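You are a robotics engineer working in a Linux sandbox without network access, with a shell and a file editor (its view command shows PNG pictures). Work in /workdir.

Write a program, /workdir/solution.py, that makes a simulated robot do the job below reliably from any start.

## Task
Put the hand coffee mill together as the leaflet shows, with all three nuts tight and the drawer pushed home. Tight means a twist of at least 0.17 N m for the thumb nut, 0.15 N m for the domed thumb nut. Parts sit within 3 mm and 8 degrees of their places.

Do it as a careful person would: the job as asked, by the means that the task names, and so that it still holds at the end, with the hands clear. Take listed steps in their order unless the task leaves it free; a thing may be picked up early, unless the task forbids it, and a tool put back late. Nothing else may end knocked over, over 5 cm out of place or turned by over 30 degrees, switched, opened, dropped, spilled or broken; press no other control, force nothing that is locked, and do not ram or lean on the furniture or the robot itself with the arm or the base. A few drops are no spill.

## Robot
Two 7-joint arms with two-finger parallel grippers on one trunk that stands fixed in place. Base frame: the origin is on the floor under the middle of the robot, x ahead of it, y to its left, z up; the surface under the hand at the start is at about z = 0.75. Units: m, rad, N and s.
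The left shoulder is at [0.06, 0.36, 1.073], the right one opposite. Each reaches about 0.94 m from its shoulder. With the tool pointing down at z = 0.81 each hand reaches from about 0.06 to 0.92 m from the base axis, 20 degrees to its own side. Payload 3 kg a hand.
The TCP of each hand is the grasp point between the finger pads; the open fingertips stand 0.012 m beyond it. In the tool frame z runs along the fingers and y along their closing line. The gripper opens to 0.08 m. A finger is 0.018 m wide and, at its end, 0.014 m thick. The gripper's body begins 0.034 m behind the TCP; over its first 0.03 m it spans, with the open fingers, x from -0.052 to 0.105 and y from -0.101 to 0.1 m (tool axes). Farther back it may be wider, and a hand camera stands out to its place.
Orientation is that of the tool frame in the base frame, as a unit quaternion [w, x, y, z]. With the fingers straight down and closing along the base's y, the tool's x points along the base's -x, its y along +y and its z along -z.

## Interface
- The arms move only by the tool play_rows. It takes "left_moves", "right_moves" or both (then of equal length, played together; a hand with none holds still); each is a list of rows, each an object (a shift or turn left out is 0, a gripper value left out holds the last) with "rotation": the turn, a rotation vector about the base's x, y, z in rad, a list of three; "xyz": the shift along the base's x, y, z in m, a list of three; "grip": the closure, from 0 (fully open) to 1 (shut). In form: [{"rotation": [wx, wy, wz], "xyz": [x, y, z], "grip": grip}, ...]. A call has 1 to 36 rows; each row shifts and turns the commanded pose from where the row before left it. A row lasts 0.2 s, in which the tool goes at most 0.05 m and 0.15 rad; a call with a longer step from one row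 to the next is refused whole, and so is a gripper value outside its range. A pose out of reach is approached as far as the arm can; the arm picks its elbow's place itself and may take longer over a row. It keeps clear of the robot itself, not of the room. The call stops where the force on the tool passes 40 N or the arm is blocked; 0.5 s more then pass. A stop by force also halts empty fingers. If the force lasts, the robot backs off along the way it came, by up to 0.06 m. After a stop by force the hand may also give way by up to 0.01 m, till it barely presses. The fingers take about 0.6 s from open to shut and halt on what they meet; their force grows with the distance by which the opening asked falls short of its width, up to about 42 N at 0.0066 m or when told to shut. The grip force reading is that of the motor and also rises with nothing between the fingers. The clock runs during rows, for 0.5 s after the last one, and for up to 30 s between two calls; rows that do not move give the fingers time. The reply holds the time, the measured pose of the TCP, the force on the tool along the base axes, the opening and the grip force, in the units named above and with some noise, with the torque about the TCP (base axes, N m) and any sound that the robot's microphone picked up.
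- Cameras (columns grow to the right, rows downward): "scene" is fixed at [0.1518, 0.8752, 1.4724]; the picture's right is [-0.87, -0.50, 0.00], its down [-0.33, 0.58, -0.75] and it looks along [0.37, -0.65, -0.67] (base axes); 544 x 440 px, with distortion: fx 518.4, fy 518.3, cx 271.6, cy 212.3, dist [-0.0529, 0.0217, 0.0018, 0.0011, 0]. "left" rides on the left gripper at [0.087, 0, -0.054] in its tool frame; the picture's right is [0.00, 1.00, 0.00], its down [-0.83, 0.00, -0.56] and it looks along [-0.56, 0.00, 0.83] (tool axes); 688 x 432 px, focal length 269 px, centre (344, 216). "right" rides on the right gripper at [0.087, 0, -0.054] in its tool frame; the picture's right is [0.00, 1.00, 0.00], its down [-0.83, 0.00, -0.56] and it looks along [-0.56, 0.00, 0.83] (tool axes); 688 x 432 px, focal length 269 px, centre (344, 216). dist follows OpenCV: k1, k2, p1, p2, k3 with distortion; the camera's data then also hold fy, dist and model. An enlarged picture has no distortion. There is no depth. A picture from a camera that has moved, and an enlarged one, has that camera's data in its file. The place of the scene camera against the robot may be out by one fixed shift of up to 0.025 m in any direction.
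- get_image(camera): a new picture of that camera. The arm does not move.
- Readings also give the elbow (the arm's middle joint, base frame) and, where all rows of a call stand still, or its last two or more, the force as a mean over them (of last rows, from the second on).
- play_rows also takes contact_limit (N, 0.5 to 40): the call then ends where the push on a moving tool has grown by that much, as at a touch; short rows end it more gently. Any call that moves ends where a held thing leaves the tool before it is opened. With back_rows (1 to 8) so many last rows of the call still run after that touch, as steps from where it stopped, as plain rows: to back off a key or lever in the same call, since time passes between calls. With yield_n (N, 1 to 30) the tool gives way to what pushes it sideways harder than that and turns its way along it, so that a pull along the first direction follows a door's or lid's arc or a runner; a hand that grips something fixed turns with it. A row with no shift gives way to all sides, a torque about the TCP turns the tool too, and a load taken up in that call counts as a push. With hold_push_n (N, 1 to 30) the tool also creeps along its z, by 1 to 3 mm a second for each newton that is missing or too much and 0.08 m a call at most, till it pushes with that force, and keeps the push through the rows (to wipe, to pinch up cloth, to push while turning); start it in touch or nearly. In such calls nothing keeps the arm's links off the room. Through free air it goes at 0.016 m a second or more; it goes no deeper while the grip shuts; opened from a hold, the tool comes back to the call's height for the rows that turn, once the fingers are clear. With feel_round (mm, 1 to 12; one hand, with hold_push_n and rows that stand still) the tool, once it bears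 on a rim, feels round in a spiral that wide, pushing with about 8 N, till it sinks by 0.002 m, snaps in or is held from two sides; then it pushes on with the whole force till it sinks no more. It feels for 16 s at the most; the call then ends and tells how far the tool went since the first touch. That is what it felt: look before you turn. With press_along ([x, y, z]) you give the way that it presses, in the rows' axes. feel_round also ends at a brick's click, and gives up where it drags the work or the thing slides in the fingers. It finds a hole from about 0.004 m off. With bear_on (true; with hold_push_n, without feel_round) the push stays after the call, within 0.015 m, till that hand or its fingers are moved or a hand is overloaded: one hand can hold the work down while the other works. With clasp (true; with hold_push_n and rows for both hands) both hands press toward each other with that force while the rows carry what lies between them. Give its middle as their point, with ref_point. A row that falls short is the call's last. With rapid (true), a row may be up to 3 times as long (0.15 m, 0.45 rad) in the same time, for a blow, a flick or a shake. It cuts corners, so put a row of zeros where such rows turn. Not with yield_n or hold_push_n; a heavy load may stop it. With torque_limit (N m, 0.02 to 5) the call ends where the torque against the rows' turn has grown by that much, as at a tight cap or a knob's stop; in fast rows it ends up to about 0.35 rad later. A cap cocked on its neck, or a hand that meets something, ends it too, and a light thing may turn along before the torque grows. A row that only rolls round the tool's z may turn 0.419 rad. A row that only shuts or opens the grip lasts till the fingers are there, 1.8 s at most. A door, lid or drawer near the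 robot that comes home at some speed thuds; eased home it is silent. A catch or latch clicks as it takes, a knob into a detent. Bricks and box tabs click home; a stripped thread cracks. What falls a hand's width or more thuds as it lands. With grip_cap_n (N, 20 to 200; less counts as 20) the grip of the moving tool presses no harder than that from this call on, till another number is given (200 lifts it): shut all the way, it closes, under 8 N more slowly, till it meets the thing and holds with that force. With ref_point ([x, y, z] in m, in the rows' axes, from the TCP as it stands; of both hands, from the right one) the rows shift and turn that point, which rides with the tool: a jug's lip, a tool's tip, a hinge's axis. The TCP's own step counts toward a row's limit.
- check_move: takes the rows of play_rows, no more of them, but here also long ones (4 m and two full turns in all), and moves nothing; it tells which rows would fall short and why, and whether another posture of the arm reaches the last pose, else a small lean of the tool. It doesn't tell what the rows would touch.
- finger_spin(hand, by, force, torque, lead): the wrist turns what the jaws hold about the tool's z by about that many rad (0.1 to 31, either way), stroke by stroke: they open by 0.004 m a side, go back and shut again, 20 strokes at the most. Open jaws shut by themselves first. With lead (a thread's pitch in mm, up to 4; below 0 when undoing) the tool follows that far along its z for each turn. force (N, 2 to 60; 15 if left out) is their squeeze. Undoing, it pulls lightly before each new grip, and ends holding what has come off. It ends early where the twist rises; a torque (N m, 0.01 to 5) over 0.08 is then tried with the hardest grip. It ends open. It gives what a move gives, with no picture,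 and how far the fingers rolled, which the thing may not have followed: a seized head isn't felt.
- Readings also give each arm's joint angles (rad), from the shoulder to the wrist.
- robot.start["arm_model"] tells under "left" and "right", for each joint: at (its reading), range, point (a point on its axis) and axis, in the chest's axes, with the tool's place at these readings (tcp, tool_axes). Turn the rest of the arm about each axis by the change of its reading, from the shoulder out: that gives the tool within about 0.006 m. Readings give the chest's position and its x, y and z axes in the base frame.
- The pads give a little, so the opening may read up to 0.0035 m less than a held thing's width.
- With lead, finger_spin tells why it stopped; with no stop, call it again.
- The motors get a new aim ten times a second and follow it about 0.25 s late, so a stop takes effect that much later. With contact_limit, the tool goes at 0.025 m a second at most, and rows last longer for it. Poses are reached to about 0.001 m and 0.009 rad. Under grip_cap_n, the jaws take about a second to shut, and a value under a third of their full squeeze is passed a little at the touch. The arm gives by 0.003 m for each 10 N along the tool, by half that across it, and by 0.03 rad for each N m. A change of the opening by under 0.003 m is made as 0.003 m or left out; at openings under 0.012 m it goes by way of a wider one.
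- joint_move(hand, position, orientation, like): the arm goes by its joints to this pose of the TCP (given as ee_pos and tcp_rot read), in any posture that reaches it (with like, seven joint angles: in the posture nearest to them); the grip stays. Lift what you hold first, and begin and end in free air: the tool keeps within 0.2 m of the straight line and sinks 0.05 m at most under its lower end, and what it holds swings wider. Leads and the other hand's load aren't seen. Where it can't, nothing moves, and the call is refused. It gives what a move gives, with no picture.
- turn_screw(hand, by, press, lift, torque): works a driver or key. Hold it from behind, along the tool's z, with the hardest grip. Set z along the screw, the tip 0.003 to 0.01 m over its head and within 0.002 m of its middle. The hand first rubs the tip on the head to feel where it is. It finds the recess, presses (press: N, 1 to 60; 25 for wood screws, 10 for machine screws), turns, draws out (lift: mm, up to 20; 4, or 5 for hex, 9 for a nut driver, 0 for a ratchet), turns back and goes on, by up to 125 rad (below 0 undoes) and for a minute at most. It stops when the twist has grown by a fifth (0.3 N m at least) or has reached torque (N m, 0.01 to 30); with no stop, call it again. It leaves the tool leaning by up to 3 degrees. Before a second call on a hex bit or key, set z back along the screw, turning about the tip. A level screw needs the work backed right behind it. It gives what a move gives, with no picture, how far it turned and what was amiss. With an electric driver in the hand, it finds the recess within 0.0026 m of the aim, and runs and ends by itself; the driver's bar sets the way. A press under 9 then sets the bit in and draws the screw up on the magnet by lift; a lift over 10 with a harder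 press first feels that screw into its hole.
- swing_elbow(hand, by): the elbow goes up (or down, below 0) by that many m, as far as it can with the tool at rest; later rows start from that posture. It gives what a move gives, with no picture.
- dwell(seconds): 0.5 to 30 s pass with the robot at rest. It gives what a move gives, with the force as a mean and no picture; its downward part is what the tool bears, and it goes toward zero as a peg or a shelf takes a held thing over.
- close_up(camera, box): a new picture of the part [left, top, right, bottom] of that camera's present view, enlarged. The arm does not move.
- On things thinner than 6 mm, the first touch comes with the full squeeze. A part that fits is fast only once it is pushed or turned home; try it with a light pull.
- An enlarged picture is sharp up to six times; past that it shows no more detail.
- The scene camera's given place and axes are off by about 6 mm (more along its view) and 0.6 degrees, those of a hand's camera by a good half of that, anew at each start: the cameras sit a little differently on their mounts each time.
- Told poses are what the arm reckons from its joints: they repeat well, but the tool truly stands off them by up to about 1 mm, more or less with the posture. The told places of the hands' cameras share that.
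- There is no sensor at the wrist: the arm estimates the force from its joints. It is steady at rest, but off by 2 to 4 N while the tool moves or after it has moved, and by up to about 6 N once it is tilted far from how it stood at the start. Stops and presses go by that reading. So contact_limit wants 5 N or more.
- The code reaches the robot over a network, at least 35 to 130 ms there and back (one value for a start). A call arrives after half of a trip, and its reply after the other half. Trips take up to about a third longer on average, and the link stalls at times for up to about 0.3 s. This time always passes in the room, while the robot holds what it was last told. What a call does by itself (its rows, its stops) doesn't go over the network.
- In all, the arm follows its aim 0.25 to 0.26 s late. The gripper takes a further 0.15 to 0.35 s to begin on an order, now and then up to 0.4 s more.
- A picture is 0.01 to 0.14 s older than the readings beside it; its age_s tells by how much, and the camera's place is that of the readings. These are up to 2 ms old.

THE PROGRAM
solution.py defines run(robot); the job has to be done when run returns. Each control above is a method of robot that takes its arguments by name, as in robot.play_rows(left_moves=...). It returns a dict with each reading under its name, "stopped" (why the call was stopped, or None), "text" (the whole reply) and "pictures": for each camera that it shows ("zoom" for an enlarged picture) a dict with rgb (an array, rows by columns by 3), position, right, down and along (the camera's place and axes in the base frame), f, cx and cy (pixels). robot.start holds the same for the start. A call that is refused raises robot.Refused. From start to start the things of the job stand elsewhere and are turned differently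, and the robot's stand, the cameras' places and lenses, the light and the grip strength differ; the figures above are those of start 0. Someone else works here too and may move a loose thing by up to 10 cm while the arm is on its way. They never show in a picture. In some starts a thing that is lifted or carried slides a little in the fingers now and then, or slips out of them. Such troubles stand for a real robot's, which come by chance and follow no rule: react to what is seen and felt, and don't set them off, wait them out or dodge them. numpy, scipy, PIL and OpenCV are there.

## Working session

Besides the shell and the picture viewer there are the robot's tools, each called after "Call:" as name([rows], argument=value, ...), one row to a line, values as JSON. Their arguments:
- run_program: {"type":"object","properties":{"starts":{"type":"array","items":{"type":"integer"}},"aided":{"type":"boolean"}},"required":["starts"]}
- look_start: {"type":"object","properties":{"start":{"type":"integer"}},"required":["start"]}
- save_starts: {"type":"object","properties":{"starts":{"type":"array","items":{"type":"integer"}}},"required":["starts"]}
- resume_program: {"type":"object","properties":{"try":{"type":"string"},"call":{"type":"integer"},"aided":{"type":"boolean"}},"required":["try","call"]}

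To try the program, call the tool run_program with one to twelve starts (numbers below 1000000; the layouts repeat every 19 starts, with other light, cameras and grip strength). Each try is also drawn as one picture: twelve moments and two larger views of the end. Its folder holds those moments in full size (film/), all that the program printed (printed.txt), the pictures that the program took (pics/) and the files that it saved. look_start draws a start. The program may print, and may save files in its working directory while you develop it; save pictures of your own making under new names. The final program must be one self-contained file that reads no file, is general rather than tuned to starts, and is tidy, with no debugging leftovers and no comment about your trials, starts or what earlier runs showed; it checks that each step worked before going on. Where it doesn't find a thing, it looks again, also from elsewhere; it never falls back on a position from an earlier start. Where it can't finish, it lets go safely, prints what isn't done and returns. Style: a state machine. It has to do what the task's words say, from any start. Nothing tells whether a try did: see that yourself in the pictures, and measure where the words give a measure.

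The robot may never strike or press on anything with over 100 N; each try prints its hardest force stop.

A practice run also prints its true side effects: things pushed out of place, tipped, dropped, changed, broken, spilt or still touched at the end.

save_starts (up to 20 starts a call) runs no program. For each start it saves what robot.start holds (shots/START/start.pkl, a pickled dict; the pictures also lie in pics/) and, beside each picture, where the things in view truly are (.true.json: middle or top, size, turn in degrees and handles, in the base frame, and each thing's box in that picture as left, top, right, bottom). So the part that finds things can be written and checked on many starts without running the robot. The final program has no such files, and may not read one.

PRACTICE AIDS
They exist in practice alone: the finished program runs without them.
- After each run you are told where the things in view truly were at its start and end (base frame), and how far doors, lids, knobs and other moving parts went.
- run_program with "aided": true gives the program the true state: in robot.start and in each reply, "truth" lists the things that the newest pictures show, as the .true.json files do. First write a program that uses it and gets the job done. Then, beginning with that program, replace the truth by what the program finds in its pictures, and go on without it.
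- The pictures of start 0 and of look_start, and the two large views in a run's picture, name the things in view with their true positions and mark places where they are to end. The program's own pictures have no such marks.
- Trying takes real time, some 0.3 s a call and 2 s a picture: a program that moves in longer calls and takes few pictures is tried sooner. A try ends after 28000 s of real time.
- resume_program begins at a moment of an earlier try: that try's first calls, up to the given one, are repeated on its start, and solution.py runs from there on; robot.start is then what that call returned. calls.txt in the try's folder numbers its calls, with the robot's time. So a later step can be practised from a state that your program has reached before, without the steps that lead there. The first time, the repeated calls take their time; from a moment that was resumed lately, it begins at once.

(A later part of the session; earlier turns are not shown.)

View /tmp/m.png

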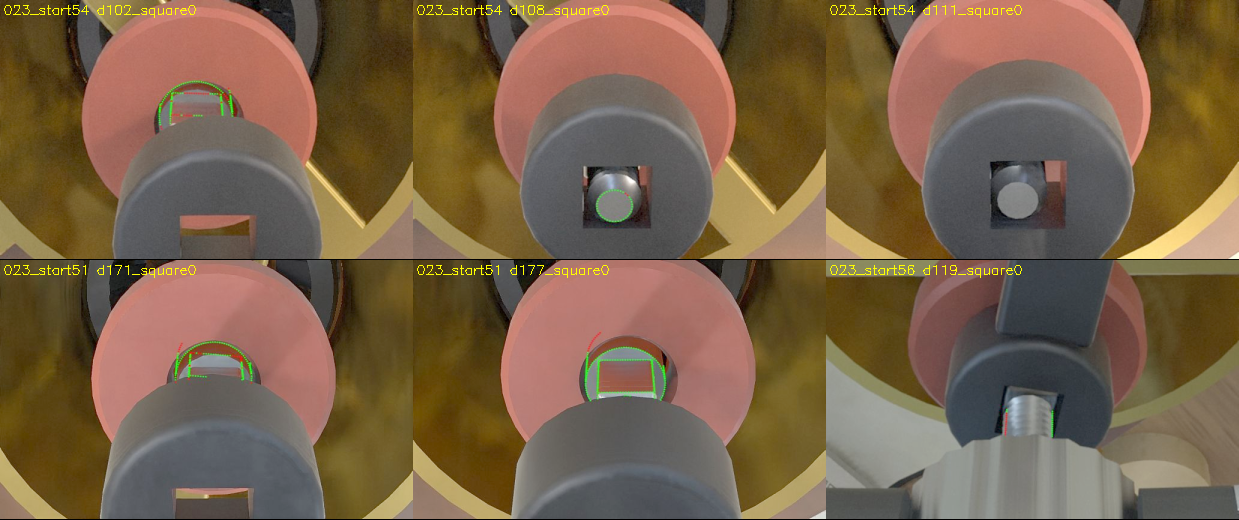

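```bash
cd /workdir; wc dev/[a-h]_*.py dev/z_debug.py; cat dev/build.sh; cat dev/a_geom.py dev/b_fit.py
```

```text
   220   1148   9057 dev/a_geom.py
   178   1071   8965 dev/b_fit.py
   182   1171   8446 dev/c_parts.py
   305   1717  14304 dev/d_arm.py
   159   1219   9121 dev/e_find.py
   443   3200  24973 dev/f_plan.py
   333   2009  16852 dev/g_crew.py
   370   1869  17179 dev/h_job.py
    96    371   5769 dev/z_debug.py
  2286  13775 114666 total
#!/bin/sh
cd /workdir/dev && cat a_geom.py b_fit.py e_find.py c_parts.py d_arm.py f_plan.py g_crew.py h_job.py $1 > ../solution.py && python3 -m py_compile ../solution.py && rm -rf ../__pycache__
import math
from collections import Counter, namedtuple
from contextlib import suppress
from dataclasses import dataclass, replace
from enum import Enum, auto
from functools import cached_property
from itertools import islice, product

import cv2
import numpy as np
from scipy.spatial import ConvexHull, cKDTree
from scipy.spatial.transform import Rotation

MM = 1e-3
X, Y, Z = np.eye(3)
TABLE = 0.75


class Setback(Exception):
    """A step did not go as planned."""


# --------------------------------------------------------------------------- poses

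def turn(vector):
    return cv2.Rodrigues(np.asarray(vector, float))[0]


def turn_between(start, end):
    """The rotation vector, in the outer axes, that takes one orientation to another."""
    return Rotation.from_matrix(end[:3, :3] @ start[:3, :3].T).as_rotvec()


def pose(position=(0, 0, 0), rotation=None, yaw=0.0):
    result = np.eye(4)
    result[:3, :3] = turn(Z * yaw) if rotation is None else rotation
    result[:3, 3] = position
    return result


def inverse(frame):
    return pose(-frame[:3, :3].T @ frame[:3, 3], frame[:3, :3].T)


def carry(frame, points):
    return np.asarray(points) @ frame[:3, :3].T + frame[:3, 3]


def nudged(frame, step):
    """The frame shifted by step[:3] and turned about its origin by step[3:], in the outer axes."""
    return pose(frame[:3, 3] + step[:3], turn(step[3:]) @ frame[:3, :3])


def shifted(frame, shift):
    return pose(frame[:3, 3] + shift, frame[:3, :3])


def apart(one, other):
    return np.linalg.norm(one[:3, 3] - other[:3, 3])


def yaw_of(frame):
    return math.atan2(frame[1, 0], frame[0, 0])


def tilt_of(frame):
    return math.acos(np.clip(frame[2, 2], -1, 1))


def wrap(angle, period=2 * math.pi):
    return (angle + period / 2) % period - period / 2


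def level(angle):
    return np.array([math.cos(angle), math.sin(angle), 0])


def unit(vector):
    return vector / np.maximum(np.linalg.norm(vector, axis=-1, keepdims=True), 1e-12)


# --------------------------------------------------------------------------- shapes

class Shape:
    """A rigid thing made of turned and box-shaped solids, with the edges that a camera sees of it.

    Measures are given in mm and kept in m.
    """

    def __init__(self, spacing=1.0):
        self.spacing = spacing * MM
        self.points, self.tangents = np.zeros((0, 3)), np.zeros((0, 3))
        self.lathes, self.boxes = [], []

    def _add(self, points, tangents):
        self.points = np.vstack([self.points, points])
        self.tangents = np.vstack([self.tangents, np.broadcast_to(tangents, points.shape)])
        return self

    def _shares(self, length, least=2):
        count = max(least, int(length / self.spacing))
        return (np.arange(count) + 0.5) / count

    def _ring(self, radius, height):
        angle = 2 * math.pi * self._shares(2 * math.pi * radius, 12)
        out = np.stack([np.cos(angle), np.sin(angle), 0 * angle], 1)
        return out * radius + Z * height, np.cross(Z, out)

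    def line(self, *corners):
        for a, b in zip(np.array(corners[:-1]) * MM, np.array(corners[1:]) * MM):
            self._add(a + np.outer(self._shares(np.linalg.norm(b - a)), b - a), unit(b - a))
        return self

    def circle(self, radius, at):
        points, tangents = self._ring(radius * MM, 0)
        return self._add(points + np.array(at) * MM, tangents)

    def box(self, xs, ys, zs, edges=True):
        self.boxes.append(np.sort([xs, ys, zs]).T * MM)
        if edges:
            for z in zs:
                self.line(*[(xs[i], ys[j], z) for i, j in ((0, 0), (0, 1), (1, 1), (1, 0), (0, 0))])
            for x in xs:
                for y in ys:
                    self.line((x, y, zs[0]), (x, y, zs[1]))
        return self

    def lathe(self, profile, at=(0, 0, 0), rotation=None, soft=()):
        """A turned solid from its (radius, height) corners; the soft ones show only in outline."""
        frame = pose(np.array(at) * MM, rotation)
        profile = np.array(profile) * MM
        self.lathes.append((frame, profile, soft))
        for i, (radius, height) in enumerate(profile):
            closes = i == len(profile) - 1 and np.allclose(profile[0], profile[-1])
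            if radius > 0 and i not in soft and not closes:
                points, tangents = self._ring(radius, height)
                self._add(carry(frame, points), tangents @ frame[:3, :3].T)
        return self

    def _outlines(self, eye):
        """Where the sight lines from the eye graze the turned solids."""
        for frame, profile, soft in self.lathes:
            e = carry(inverse(frame), eye)
            far, bearing = max(math.hypot(e[0], e[1]), 1e-9), math.atan2(e[1], e[0])
            rise, flare = np.diff(profile[:, 1]), np.diff(profile[:, 0])
            for (r, z), dr, dz in zip(profile, flare, rise):
                cosine = (r + dr / dz * (e[2] - z)) / far if abs(dz) > 0.4 * MM else 2
                for angle in (bearing + s * math.acos(cosine) for s in (-1, 1) if abs(cosine) < 1):
                    along = level(angle) * dr + Z * dz
                    points = level(angle) * r + Z * z + np.outer(self._shares(math.hypot(dr, dz), 1), along)
                    yield carry(frame, points), np.tile(frame[:3, :3] @ unit(along), (len(points), 1))
            for i in soft:
                points, tangents = self._ring(*profile[i])
                out, sight = np.cross(tangents, Z), e - points
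                before, after = (((out * rise[k] - Z * flare[k]) * sight).sum(1) for k in (i - 1, i))
                grazed = before * after < 0
                yield carry(frame, points[grazed]), tangents[grazed] @ frame[:3, :3].T

    @cached_property
    def cloud(self):
        """Points all over the surface, for keeping clear of it."""
        gap, patches = 3 * max(self.spacing, 1.6 * MM), []
        for low, high in self.boxes:
            ticks = [np.linspace(a, b, 2 + int((b - a) / gap)) for a, b in zip(low, high)]
            grid = np.stack(np.meshgrid(*ticks), -1).reshape(-1, 3)
            patches.append(grid[((grid == low) | (grid == high)).any(1)])
        for frame, profile, _ in self.lathes:
            for a, b in zip(profile[:-1], profile[1:]):
                for radius, height in np.linspace(a, b, 2 + int(np.linalg.norm(b - a) / gap))[1:]:
                    angle = np.linspace(0, 2 * math.pi, 6 + int(2 * math.pi * radius / gap), endpoint=False)
                    ring = np.stack([radius * np.cos(angle), radius * np.sin(angle), height + 0 * angle], 1)
                    patches.append(carry(frame, ring))
        return np.vstack(patches)

    @cached_property
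    def bounds(self):
        return np.array([self.cloud.min(0), self.cloud.max(0)])

    def hides(self, points, eye):
        """Which of the points this shape hides from the eye."""
        middle, radius = self.bounds.mean(0), np.linalg.norm(np.ptp(self.bounds, axis=0)) / 2
        hidden = np.linalg.norm(np.cross(unit(eye - points), middle - eye), axis=1) < radius
        if hidden.any():
            hidden[hidden] = self._blocks(points[hidden], eye)
        return hidden

    def _blocks(self, points, eye):
        skin = 0.6 * MM
        ways = unit(eye - points)
        reach = np.linalg.norm(eye - points, axis=1)
        hidden = np.zeros(len(points), bool)
        with np.errstate(divide="ignore", invalid="ignore"):
            for low, high in self.boxes:
                a, b = (low + 0.05 * MM - points) / ways, (high - 0.05 * MM - points) / ways
                enter, leave = np.minimum(a, b).max(1), np.maximum(a, b).min(1)
                hidden |= (leave > np.maximum(enter, skin)) & (enter < reach)
            for frame, profile, _ in self.lathes:
                o, d = carry(inverse(frame), points), ways @ frame[:3, :3]
                oo, od, dd = ((u[:, :2] * v[:, :2]).sum(1) for u, v in ((o, o), (o, d), (d, d)))
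                for (r0, z0), (r1, z1) in zip(profile[:-1], profile[1:]):
                    if abs(z1 - z0) < 1e-6:
                        t = (z0 - o[:, 2]) / d[:, 2]
                        r = np.sqrt(oo + 2 * t * od + t * t * dd)
                        hidden |= (t > skin) & (t < reach) & ((r - r0) * (r - r1) < 0)
                        continue
                    slope = (r1 - r0) / (z1 - z0)
                    r, dr = r0 + slope * (o[:, 2] - z0), slope * d[:, 2]
                    a, b, c = dd - dr * dr, od - r * dr, oo - r * r
                    root = np.sqrt(b * b - a * c)
                    for t in ((-b - root) / a, (-b + root) / a):
                        z = o[:, 2] + t * d[:, 2]
                        hidden |= (t > skin) & (t < reach) & ((z - z0) * (z - z1) < 0)
        return hidden

    def edges(self, eye):
        """The edge points that are seen from the eye, with their directions."""
        found = [(self.points, self.tangents), *self._outlines(eye)]
        points, tangents = (np.vstack(column) for column in zip(*found))
        seen = ~self.hides(points, eye)
        return points[seen], tangents[seen]


# --------------------------------------------------------------------------- pictures and fitting

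class View:
    """A picture, the place of its camera, and the things known to stand in front of it."""

    def __init__(self, picture, mount=None):
        self.rgb = picture["rgb"]
        self.f = picture["f"]
        self.centre = np.array([picture["cx"], picture["cy"]]) - 0.5
        axes = np.array([picture["right"], picture["down"], picture["along"]]).T
        self.told = pose(picture["position"], Rotation.from_matrix(axes).as_matrix())
        self.camera = self.told if mount is None else self.told @ mount
        self.screens = []
        self._reduced = {}

    def reduced(self, n):
        """The picture, its dark parts lifted, halved n times."""
        if n not in self._reduced:
            image = np.sqrt(self.rgb.astype(np.float32) / 255)
            if n:
                image = cv2.resize(image, None, fx=0.5 ** n, fy=0.5 ** n, interpolation=cv2.INTER_AREA)
            self._reduced[n] = cv2.GaussianBlur(image, (0, 0), 0.7)
        return self._reduced[n]

    def pixels(self, seen):
        """Where points that are given in the camera's axes lie in the picture."""
        return self.centre + self.f * seen[..., :2] / np.maximum(seen[..., 2:], 1e-3)

    def project(self, points):
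        return self.pixels(carry(inverse(self.camera), points))

    def inside(self, pixels, margin=3):
        size = np.array(self.rgb.shape[1::-1])
        return ((pixels > margin) & (pixels < size - 1 - margin)).all(-1)

    def shows(self, points, own=None):
        """Which of these points lie in the picture and behind none of its screens but their own."""
        shown = self.inside(self.project(points))
        for shape, frame in self.screens:
            if shape is not own:
                back = inverse(frame)
                shown[shown] = ~shape.hides(carry(back, points[shown]), carry(back, self.camera[:3, 3]))
        return shown

    @cached_property
    def unmasked(self):
        """Where the picture is not covered by the hand, which is its first screen."""
        mask = np.ones(self.rgb.shape[:2], np.uint8)
        shape, frame = self.screens[0]
        for box in shape.boxes:
            corners = carry(inverse(self.camera) @ frame, list(product(*box.T)))
            cv2.fillConvexPoly(mask, cv2.convexHull(self.pixels(corners).clip(-9999, 9999).astype(np.int32)), 0)
        return cv2.erode(mask, np.ones((15, 15)))

    @property
    def white(self):
        """The colour of the brighter part of the picture, to measure tints against."""
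        colours = self.rgb[self.unmasked > 0][::7].astype(float)
        return np.median(colours[colours.sum(1) > np.percentile(colours.sum(1), 60)], 0)

    def tint(self, shape, frame, white):
        """The logarithms of red and of blue over green on a shape; None if too little of it shows."""
        points = shape.cloud[::len(shape.cloud) // 200 + 1]
        points = carry(frame, points[~shape.hides(points, carry(inverse(frame), self.camera[:3, 3]))])
        points = points[self.shows(points, shape)]
        if len(points) < 10:
            return None
        red, green, blue = np.log((255 * np.median(self.sample(self.project(points)), 0) ** 2 + 3) / white)
        return np.array([red - green, blue - green])

    def sample(self, pixels, n=0):
        grid = ((pixels + 0.5) * 0.5 ** n - 0.5).astype(np.float32)
        flat = grid.reshape(len(grid), -1, 2)
        values = cv2.remap(self.reduced(n), flat, None, cv2.INTER_LINEAR, borderMode=cv2.BORDER_REPLICATE)
        return values.reshape(grid.shape[:-1] + (3,))


class Trace:
    """A shape's edge points in one view, and the picture's edges that run near each of them."""

    FAINT = 0.005

    def __init__(self, view, shape, relative, reach):
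        self.view = view
        points, tangents = shape.edges(inverse(relative)[:3, 3])
        ways = view.pixels(carry(relative, points + tangents * 0.1 * MM)) - view.pixels(carry(relative, points))
        size = view.f * MM / np.maximum(carry(relative, points)[:, 2], 1e-3)
        keep = view.shows(carry(view.camera @ relative, points), shape)
        keep &= np.linalg.norm(ways, axis=1) > 0.03 * size
        self.points, self.size, ways = points[keep], size[keep] / MM, unit(ways[keep])
        self.normals = ways[:, ::-1] * [1, -1]
        self.pixels = view.pixels(carry(relative, self.points))
        self.offsets, self.weights, self.grain = np.zeros((0, 1)), np.zeros((0, 1)), 1
        if len(self.points):
            self._search(ways, reach * np.median(self.size))

    def _search(self, ways, reach):
        n = int(np.clip(math.ceil(math.log2(max(reach, 1) / 12)), 0, 3))
        self.grain = 2 ** n
        span = int(reach / self.grain) + 4
        across = np.arange(-span, span + 1)[None, :, None, None] * self.normals[:, None, None]
        along = np.arange(-2, 3)[None, None, :, None] * ways[:, None, None]
        strip = self.view.sample(self.pixels[:, None, None] + (across + along) * self.grain, n).mean(2)
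        slope = np.linalg.norm(strip[:, 2:] - strip[:, :-2], axis=2) / 2
        left, mid, right = slope[:, :-2], slope[:, 1:-1], slope[:, 2:]
        peaks = np.where((mid > left) & (mid >= right), mid, 0)
        fine = 0.5 * (left - right) / np.minimum(left - 2 * mid + right, -1e-9)
        best = np.argsort(-peaks, axis=1)[:, :4]
        peaks = np.take_along_axis(peaks, best, 1)
        self.offsets = (best - span + 2 + np.take_along_axis(np.clip(fine, -1, 1), best, 1)) * self.grain
        self.weights = peaks ** 2 / (peaks ** 2 + (2 * self.FAINT) ** 2) * np.sqrt(peaks / (peaks[:, :1] + 1e-9))

    def moved(self, relative):
        return ((self.view.pixels(carry(relative, self.points)) - self.pixels) * self.normals).sum(1)

    def likeness(self, moved, width):
        """For each point and each edge near it, how well they agree; and the width used, in pixels."""
        width = np.hypot(width * self.size, 0.6 * self.grain)[:, None]
        return self.weights * np.exp(-0.5 * ((self.offsets - moved[:, None]) / width) ** 2), width[:, 0]


def adjust(place, start, leeway, reach):
    """Finds the numbers that lay shapes best onto the edges in their views.

    place(numbers) lists (view, shape, the shape's pose in the camera's axes); leeway tells how far each
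    number is expected to stray from its start. Returns the numbers and the share of edges that were met.
    """
    start, leeway = np.array(start, float), np.array(leeway, float)
    free = np.flatnonzero(leeway)
    numbers, fine = start.copy(), 0.12 * MM
    stages = [reach * 0.4 ** k for k in range(8) if reach * 0.4 ** k > 1.1 * MM] + [0.8 * MM, 0.5 * MM]
    for stage in stages:
        traces = [Trace(view, shape, relative, stage) for view, shape, relative in place(numbers)]
        slopes = []
        for i in free:
            tried = place(numbers + 1e-5 * (np.arange(len(numbers)) == i))
            slopes.append(np.concatenate([t.moved(r) for t, (_, _, r) in zip(traces, tried)]) / 1e-5)
        slopes = np.array(slopes).reshape(len(free), -1).T
        ends = np.cumsum([len(t.points) for t in traces])[:-1]
        step, pull = np.zeros(len(free)), 20 / leeway[free] ** 2
        for width in np.geomspace(0.5 * stage, max(0.2 * stage, fine), 6):
            aims, trust = [], []
            for trace, moved in zip(traces, np.split(slopes @ step, ends)):
                likeness, pixels = trace.likeness(moved, width)
                total = likeness.sum(1)
                aims.append((likeness * trace.offsets).sum(1) / np.maximum(total, 1e-9))
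                trust.append(total / (total + 0.15) / pixels ** 2)
            aims, trust = np.concatenate(aims), np.concatenate(trust)
            step = np.linalg.solve(slopes.T @ (slopes * trust[:, None]) + np.diag(pull),
                                   slopes.T @ (trust * aims) - pull * (numbers - start)[free])
        numbers[free] += step
    return numbers, support(place(numbers))


def matches(placed, width=0.2 * MM):
    """For each edge point that should be in sight, how well its picture bears it out, from 0 to 1."""
    traces = [Trace(view, shape, relative, 3 * width) for view, shape, relative in placed]
    return np.concatenate([t.likeness(np.zeros(len(t.points)), width)[0].max(1) for t in traces])


def support(placed):
    met = matches(placed)
    return met.sum() / max(len(met), 20)


def laid(shapes, views, frame):
    return [(view, shape, inverse(view.camera) @ frame) for view in views for shape in shapes]


def locate(shapes, views, guess, leeway, reach):
    """The pose near a guess that some shapes share, and the share of their edges that the views show there.

    The leeway lists how far the guess may be out along and about the base's axes.
    """
    step, met = adjust(lambda step: laid(shapes, views, nudged(guess, step)), np.zeros(6), leeway, reach)
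    return nudged(guess, step), met
```

```bash
cd /workdir; cat dev/e_find.py dev/c_parts.py
```

```text
# --------------------------------------------------------------------------- searching pictures

CELL = 2 * MM               # the grain of a bird's-eye map
TILE = 24                   # cells that share one template
WAYS = 8                    # edge directions that are told apart


class Rest:
    """One way in which a shape can lie on a level surface, and how it then looks from each side."""

    def __init__(self, shape, up, symmetry):
        self.shape, self.up = shape, up
        tipped = Rotation.align_vectors([Z], [up])[0].as_matrix()
        cloud = shape.cloud @ tipped.T
        low, high = cloud.min(0), cloud.max(0)
        self.frame = pose(-np.array([*(low + high)[:2] / 2, low[2]]), tipped)
        self.radius = np.linalg.norm(carry(self.frame, shape.cloud)[:, :2], axis=1).max()
        period = 2 * math.pi / (symmetry if abs(up[2]) > 0.99 else 1)
        count = math.ceil(period * self.radius / (3.5 * CELL))
        self.yaws = np.arange(count) * period / count
        self.height = np.median(carry(self.frame, shape.points)[:, 2])
        self._looks = {}

    def look(self, slant, side):
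        """Some of the edge points, with their directions, as seen at this slant from this side."""
        key = (min(round(slant / 0.25), 4), round(side / (math.pi / 8)) % 16)
        if key not in self._looks:
            eye = turn(Z * key[1] * math.pi / 8) @ turn(Y * max(0.25 * key[0], 0.05)) @ Z * 0.45
            points, tangents = self.shape.edges(carry(inverse(self.frame), eye))
            some = np.linspace(0, len(points) - 1, 56).astype(int)
            self._looks[key] = carry(self.frame, points[some]), tangents[some] @ self.frame[:3, :3].T
        return self._looks[key]


def stable_ups(shape, symmetry):
    """The directions, in the shape's axes, that point up when it lies at rest; its own z comes first."""
    faces, middle = ConvexHull(shape.cloud).equations, shape.cloud.mean(0)
    heights = -(faces[:, :3] @ middle + faces[:, 3])
    spins = [turn(Z * k * 2 * math.pi / symmetry) for k in range(symmetry)]
    ups = [Z]
    for i in np.argsort(heights):
        up = -faces[i, :3]
        new = max((spin @ up) @ other for spin in spins for other in ups) < math.cos(0.3)
        if new and (faces[:, :3] @ (middle - up * heights[i]) + faces[:, 3]).max() < 0.02 * MM:
            ups.append(up)
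    return ups


def edge_map(view, height, corner, size):
    """A bird's-eye map of the plane at a height that tells, for each direction, where edges run that way."""
    xs, ys = (corner[i] + CELL * np.arange(size[i]) for i in (0, 1))
    pixels = view.project(np.stack([*np.meshgrid(xs, ys, indexing="ij"), np.full(size, height)], -1))
    image = view.sample(pixels, int(np.clip(math.log2(CELL * view.f / (view.camera[2, 3] - height)), 0, 3)))
    dx, dy = (cv2.Sobel(image, -1, *order, scale=1 / 8) for order in ((0, 1), (1, 0)))
    xx, xy, yy = (dx * dx).sum(2), (dx * dy).sum(2), (dy * dy).sum(2)
    shown = view.inside(pixels) & (cv2.remap(view.unmasked, pixels.astype(np.float32), None, cv2.INTER_NEAREST) > 0)
    strength = shown * (xx + yy) / (xx + yy + 0.012 ** 2)
    layers = []
    for angle in np.arange(WAYS) * math.pi / WAYS:
        c, s = math.cos(angle), math.sin(angle)
        share = (s * s * xx - 2 * s * c * xy + c * c * yy) / (xx + yy + 1e-12)
        layer = (strength * share ** 5).astype(np.float32)
        layers.append((layer + 2 * cv2.dilate(layer, np.ones((3, 3)))) / 3)
    return (100 * (layers - 0.8 * np.mean(layers, 0))).astype(np.int8)


def scan(view, rest, surface, area, most=8):
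    """The likeliest poses, with their scores, of a shape that lies in this way within an area (low, high)."""
    height, eye = surface + rest.height, view.camera[:3, 3]
    pad = int(rest.radius / CELL) + 50
    tiles = np.ceil((area[1] - area[0]) / (TILE * CELL)).astype(int)
    corner = area[0] - pad * CELL
    edges = edge_map(view, height, corner, tuple(tiles * TILE + 2 * pad))
    windows = np.lib.stride_tricks.sliding_window_view(edges, (TILE, TILE), (1, 2))
    spins = np.array([turn(Z * yaw) for yaw in rest.yaws])
    found = []
    for tile in np.ndindex(*tiles):
        middle = np.array([*area[0] + (np.array(tile) + 0.5) * TILE * CELL, surface])
        if not view.inside(view.project(middle + Z * rest.height), -20):
            continue
        sight = eye - middle
        slant, side = math.acos(unit(sight)[2]), math.atan2(sight[1], sight[0])
        looks = np.array([rest.look(slant, side - yaw) for yaw in rest.yaws]) @ spins.transpose(0, 2, 1)[:, None]
        rays = np.stack([looks[:, 0], looks[:, 0] + looks[:, 1] * MM]) - sight
        spots = eye[:2] + rays[..., :2] * (height - eye[2]) / rays[..., 2:]
        run = spots[1] - spots[0]
        way = np.round(np.arctan2(run[..., 1], run[..., 0]) * WAYS / math.pi).astype(int) % WAYS
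        cells = np.clip(np.round((spots[0] - corner) / CELL - TILE / 2), 0, np.array(windows.shape[1:3]) - 1).astype(int)
        scores = windows[way, cells[..., 0], cells[..., 1]].sum(1, dtype=np.int16)
        k, *cell = np.unravel_index(scores.argmax(), scores.shape)
        place = middle + np.array([*(np.array(cell) - TILE / 2) * CELL, 0])
        found.append((scores.max() / (100 * way.shape[1]), pose(place, spins[k]) @ rest.frame, place))
    best = []
    for entry in sorted(found, key=lambda entry: -entry[0]):
        if len(best) < most and all(np.linalg.norm(entry[2] - other[2]) > 10 * MM for other in best):
            best.append(entry)
    return [entry[:2] for entry in best]


def relief(views):
    """Points on whatever stands above the table, from pictures taken a little apart at one height."""
    def local_mean(values):
        return cv2.blur(values, (5, 5))

    first = views[0]
    images = [view.reduced(0) / cv2.GaussianBlur(view.reduced(0) + 0.02, (0, 0), 5) for view in views]
    images = [image * view.unmasked[..., None] for view, image in zip(views, images)]
    power = local_mean(((images[0] - local_mean(images[0])) ** 2).sum(2)) + 1e-3
    lens = np.array([[first.f, 0, first.centre[0]], [0, first.f, first.centre[1]], [0, 0, 1]])
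    rays, eye = first.camera[:3, :3] @ np.linalg.inv(lens), first.camera[:3, 3]
    drops = 1 / np.arange(1 / (eye[2] - TABLE + 0.03), 1 / (eye[2] - TABLE - 0.28), 0.035)

    def warped(view, image, drop):
        warp = lens @ view.camera[:3, :3].T @ (rays - np.outer(eye - view.camera[:3, 3], rays[2]) / drop)
        return cv2.warpPerspective(image, warp, power.shape[::-1], flags=cv2.WARP_INVERSE_MAP | cv2.INTER_LINEAR)

    costs = np.zeros((len(drops), *power.shape), np.uint8)
    for layer, drop in zip(costs, drops):
        misfit = sum((warped(view, image, drop) - images[0]) ** 2 for view, image in zip(views[1:], images[1:]))
        layer[:] = np.minimum(60 * local_mean(cv2.transform(misfit, np.ones((1, 3)))) / power, 255)
    open_below = cv2.erode(np.min([warped(view, view.unmasked, eye[2] - TABLE) for view in views], 0), np.ones((5, 5)))
    best, least = costs.argmin(0), costs.min(0)
    for near in range(-4, 5):
        np.put_along_axis(costs, np.clip(best + near, 0, len(drops) - 1)[None], 255, 0)
    sure = (costs.min(0) > 2.0 * least + 6) & (least < 60) & (open_below > 0)
    best = cv2.filterSpeckles(np.where(sure, best, -9).astype(np.int16), -9, 50, 1)[0]
    rows, columns = np.nonzero(best >= 0)
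    pixels = np.stack([columns, rows, np.ones(len(rows))], 1)
    nearness, flat = 1 / drops[best[rows, columns]], 1 / (eye[2] - TABLE)
    bias = np.zeros(3)
    for band in (0.1, 0.06, 0.04, 0.03):
        table = np.abs(nearness - flat - pixels @ bias) < band
        bias = np.linalg.lstsq(pixels[table], nearness[table] - flat, rcond=None)[0]
    ways = pixels @ rays.T
    points = eye - ways / (ways[:, 2] * (nearness - pixels @ bias))[:, None]
    return points[points[:, 2] > TABLE + 0.011]


def skyline(points):
    """A cloud over the tops and down the sides of whatever the points lie on."""
    gap, low, size = 6 * MM, np.array([0.1, -0.7]), (170, 280)
    cells = np.round((points[:, :2] - low) / gap).astype(int)
    within = ((cells >= 0) & (cells < size)).all(1)
    tops, counts = np.zeros(size, np.float32), np.zeros(size)
    np.maximum.at(tops, tuple(cells[within].T), points[within, 2] - TABLE)
    np.add.at(counts, tuple(cells[within].T), 1)
    tops = cv2.morphologyEx(tops * (counts > 5), cv2.MORPH_CLOSE, np.ones((7, 7)))
    count, islands = cv2.connectedComponents(cv2.dilate((tops > 0).astype(np.uint8), np.ones((3, 3))))
    cores = cv2.erode(tops, np.ones((3, 3))) > 0
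    tops[np.bincount(islands[cores], minlength=count)[islands] == 0] = 0
    summits = (tops > 0.07) & (tops > cv2.dilate(tops, np.ones((11, 11))) - 0.015)
    tops[summits] += 0.035              # a clear top, such as a bottle's neck, does not show in the pictures
    feet, cloud = cv2.erode(tops, np.ones((3, 3))), []
    for under in np.arange(0, 0.34, 2 * gap):
        cells = np.argwhere((tops > 0) & (tops - under >= feet))
        cloud.append(np.column_stack([low + gap * cells, TABLE + tops[tuple(cells.T)] - under]))
    return np.vstack(cloud)


# --------------------------------------------------------------------------- the mill's parts

LID = 87                    # height of the case's top, mm
SQUARE = 100.7              # height of the middle of the square on the spindle, mm
PITCH = 1 * MM              # of all three threads
STUD = 58.1                 # the studs stand this far out along both axes, mm


def cap(radius, foot, top, steps=6):
    """The corners of a rounded top."""
    angles = np.linspace(0, math.pi / 2, steps)[:-1]
    return [(radius * math.cos(a), foot + (top - foot) * math.sin(a)) for a in angles] + [(0, top)]


def case_shape():
    """The drawer's opening faces -y."""
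    shape = Shape(2.0).box((-73.9, 73.9), (-73.9, 73.9), (75.4, LID)).circle(24.4, (0, 0, LID))
    shape.box((-73.5, 73.5), (-73.5, 73.5), (0, 12), edges=False)
    shape.box((-64, 64), (-64, 64), (12, 75.4), edges=False)
    for side in (-1, 1):
        shape.line(*[(side * x, y, LID) for x, y in ((24.5, 6.3), (33.6, 6.3), (33.6, -6.3), (24.5, -6.3))])
        shape.lathe([(2.9, LID), (2.9, 103.5), (2, 105.2), (0, 105.2)], (side * STUD, side * STUD, 0), soft=(1,))
    shape.cloud = shape.cloud[np.linalg.norm(shape.cloud[:, :2], axis=1) > 24.4 * MM]
    return shape


def opening_shape():
    """The rim of the drawer's opening in the case."""
    shape = Shape(1.5).line((-41.2, -64.2, 13), (-41.2, -64.2, 51.5), (41.2, -64.2, 51.5), (41.2, -64.2, 13))
    return shape.box((-64, 64), (-64, 64), (12, 75.4), edges=False)


THREADED_TIP = [(2.85, 105.2), (2.85, 115.7), (1.9, 117.3), (0, 117.3)]


def spindle_shape():
    shape = Shape(0.7).lathe([(0, 0), (4, 0), (4, 13.2), (16.6, 13.2), (7.7, 37.2), (4.92, 37.2), (4.92, 96.2),
                              (0, 96.2)])
    shape.box((-3.25, 3.25), (-3.25, 3.25), (96.2, 105.2), edges=False)
    return shape.lathe(THREADED_TIP, soft=(1,))


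def square_shape():
    """The spindle's upper end, about the middle of its square."""
    shape = Shape(0.3).box((-3.25, 3.25), (-3.25, 3.25), (-4.5, 4.5))
    shape.lathe([(4.92, -12), (4.92, -4.5), (0, -4.5)])
    return shape.lathe(THREADED_TIP, (0, 0, -SQUARE), soft=(1,))


def ears_shape():
    """The two lugs of the ring burr."""
    return Shape(1.0).box((22.8, 32.5), (-5, 5), (16, 20)).box((-22.8, -32.5), (-5, 5), (16, 20))


def ring_shape():
    return ears_shape().lathe([(15, 0), (22.5, 0), (23.5, 1), (23.5, 30), (22.5, 31), (18.45, 31), (12.9, 18), (15, 0)],
                              soft=(6,))


def hopper_shape():
    shape = Shape(1.2).lathe([(24.4, 0), (34.1, 0), (34.1, 3.9), (27.6, 3.9), (27.6, 9.2), (41.3, 39.9), (38.05, 39.9),
                              (24.4, 8.4), (24.4, 0)], soft=(4, 7))
    shape.lathe([(5.4, 27), (11, 27), (11, 52.9), (10, 53.9), (5.4, 53.9), (5.4, 27)])
    for side in (-1, 1):
        shape.box((side * 32, side * 93), (-11, 11), (0, 3.5)).circle(4, (side * 82.2, 0, 3.5))
    return shape


def nut_shape():
    return Shape(0.6).lathe([(3.3, 0), (6.7, 0), (6.7, 8), (12.53, 8), (12.53, 17), (11.5, 18), (3.3, 18), (3.3, 0)])


def collar_shape():
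    return Shape(0.7).lathe([(6.1, 0), (15, 0), (16, 1), (16, 7), (15, 8), (6.1, 8), (5.55, 4), (6.1, 0)], soft=(6,))


def crank_shape():
    """The hub lies at the origin, the knob along +x."""
    shape = Shape(0.8).lathe([(0, 0), (10.45, 0), (10.45, 9.4), (9.85, 10), (0, 10)])
    shape.line(*[(3.7 * x, 3.7 * y, 10) for x, y in ((1, 1), (-1, 1), (-1, -1), (1, -1), (1, 1))])
    shape.box((8.5, 91.9), (-5.6, 5.6), (4, 7.8))
    knob = [(0, 0), (5, 0), (5, 4), (6, 7.8), (6, 16.5), (9.8, 17.5), (12.85, 20.5)] + cap(12.85, 31.6, 38)
    return shape.lathe(knob, (85, 0, 0), soft=range(4, 12))


def dome_shape():
    return Shape(0.6).lathe([(0, 0), (12.53, 0), (12.53, 13.2)] + cap(12.2, 13.2, 19.5, 7), soft=range(4, 9))


def drawer_shape():
    """The origin lies at the foot of the front's inner face, and the knob points along -y."""
    shape = Shape(2.0).box((-44.7, 44.7), (-7.6, 0), (0, 42)).box((-40, 40), (111.4, 116.2), (0, 36))
    shape.box((-35.2, 35.2), (0, 111.4), (0, 5))
    for side in (-1, 1):
        shape.box((side * 40, side * 35.2), (0, 111.4), (0, 36))
    knob = [(3.9, 0), (3.9, 7.5), (8.7, 10.4), (8.7, 17.7), (6.7, 19.2), (0, 19.2)]
    return shape.lathe(knob, (0, -7.6, 21), turn(X * math.pi / 2), soft=(2, 3))


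def bottle_shape():
    """A square syrup bottle, which is no part of the mill."""
    return Shape(2.0).box((-24, 24), (-24, 24), (5, 105)).lathe([(14, 105), (14, 133), (10, 133)])


ROUND = 24                  # the symmetry of a part that looks alike all round
ACROSS, ALONG = (Y, -Y), (X, -X)

# Where the fingers may close on a part: the middle between them and the closing lines (None for any line across
# its z), in its axes; the width; how far the fingertips go past the middle; whether the part can be fitted so.
Pinch = namedtuple("Pinch", "centre closings width depth fits", defaults=(True,))


def seat(x, y, z, yaw=0.0):
    return pose(np.array([x, y, z]) * MM, yaw=yaw)


@dataclass(eq=False)
class Part:
    """A part of the mill: what it looks like, how it is held and fitted, and what is known of it."""

    name: str
    shape: Shape
    symmetry: int                   # how many turns about its z look alike
    tint: tuple                     # see View.tint
    pinches: list
    entry: np.ndarray = None        # where the hand lets go of it, in the case's axes
    gates: tuple = ()               # how far before the entry the hand stops to take aim, mm
    way: tuple = (0, 0, 1)          # from the entry back along the way that it comes
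    rest_of_way: float = 0          # how far it is then screwed or pushed on, mm
    reversible: bool = False
    frame: np.ndarray = None        # its pose when last seen
    known: bool = False
    mounted: bool = False
    done: bool = False
    spoilt: tuple = ()              # tool poses at which taking it has failed

    @cached_property
    def rests(self):
        ups = [up for up in stable_ups(self.shape, self.symmetry) if not (self.reversible and up[2] < -0.9)]
        return [Rest(self.shape, up, self.symmetry) for up in ups]

    @property
    def cloud(self):
        return carry(self.frame, self.shape.cloud)

    def corners(self, margin=6 * MM):
        return carry(self.frame, list(product(*(self.shape.bounds + [[-margin], [margin]]).T)))

    def middle(self, frame=None):
        return carry(self.frame if frame is None else frame, self.shape.bounds.mean(0))


def mill_parts():
    """The parts in the order of the leaflet."""
    plate = [Pinch(48.3 * side * axis + 82 * Z, (axis, -axis), 51.3, 5) for axis in (Y, X) for side in (-1, 1)]
    walls = [Pinch((37.6 * side, y, 29), ALONG, 4.8, 7, y < 20) for y in (18, 56, 96) for side in (-1, 1)]
    nuts = [Part(f"{which} thumb nut", nut_shape(), ROUND, (0.15, -0.56), [Pinch((0, 0, 13), None, 25, 6.5)],
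                 seat(side * STUD, side * STUD, 98), (11,), rest_of_way=7)
            for which, side in (("first", 1), ("second", -1))]
    return [
        Part("case", case_shape(), 2, (0.35, -0.2), plate),
        Part("spindle", spindle_shape(), ROUND, (0.08, -0.06), [Pinch((0, 0, 82), None, 9.8, 6)],
             seat(0, 0, 54), (56, 17)),
        Part("ring burr", ring_shape(), 2, (0.04, 0.0),
             [Pinch((0, 0, 26), None, 47, 3.6), Pinch((0, 0, 14), None, 47, 5, False)], seat(0, 0, 67), (111, 24)),
        Part("hopper", hopper_shape(), 2, (0.44, -1.1),
             [Pinch((0, 0, 48.5), None, 22, 6), Pinch((0, 0, 51), None, 22, 4, False),
              Pinch((0, 0, 2), ACROSS, 68.2, 4, False)], seat(0, 0, LID, math.pi / 4), (91, 60, 21)),
        *nuts,
        Part("collar", collar_shape(), ROUND, (0.77, -0.13), [Pinch((0, 0, 4), None, 32, 2.8)],
             seat(0, 0, 141), (34,), reversible=True),
        Part("crank", crank_shape(), 1, (0.07, 0.06),
             [Pinch((24, 0, 5.9), (Y,), 11.2, 4.7), Pinch((45, 0, 5.9), ACROSS, 11.2, 4.7, False),
              Pinch((85, 0, 27), None, 25.7, 6, False), Pinch((45, 0, 5.9), (Z, -Z), 3.8, 4, False)],
             seat(0, 0, 150), (25, 12)),
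        Part("domed nut", dome_shape(), ROUND, (0.03, 0.03), [Pinch((0, 0, 6.6), None, 25, 5.2)],
             seat(0, 0, 165), (11,), rest_of_way=5),
        Part("drawer", drawer_shape(), 1, (0.33, -0.27), [*walls, Pinch((0, 113.8, 29), ACROSS, 4.8, 7, False)],
             seat(0, -111, 13.5), (78,), (0, -1, 0), 46.8),
    ]
```

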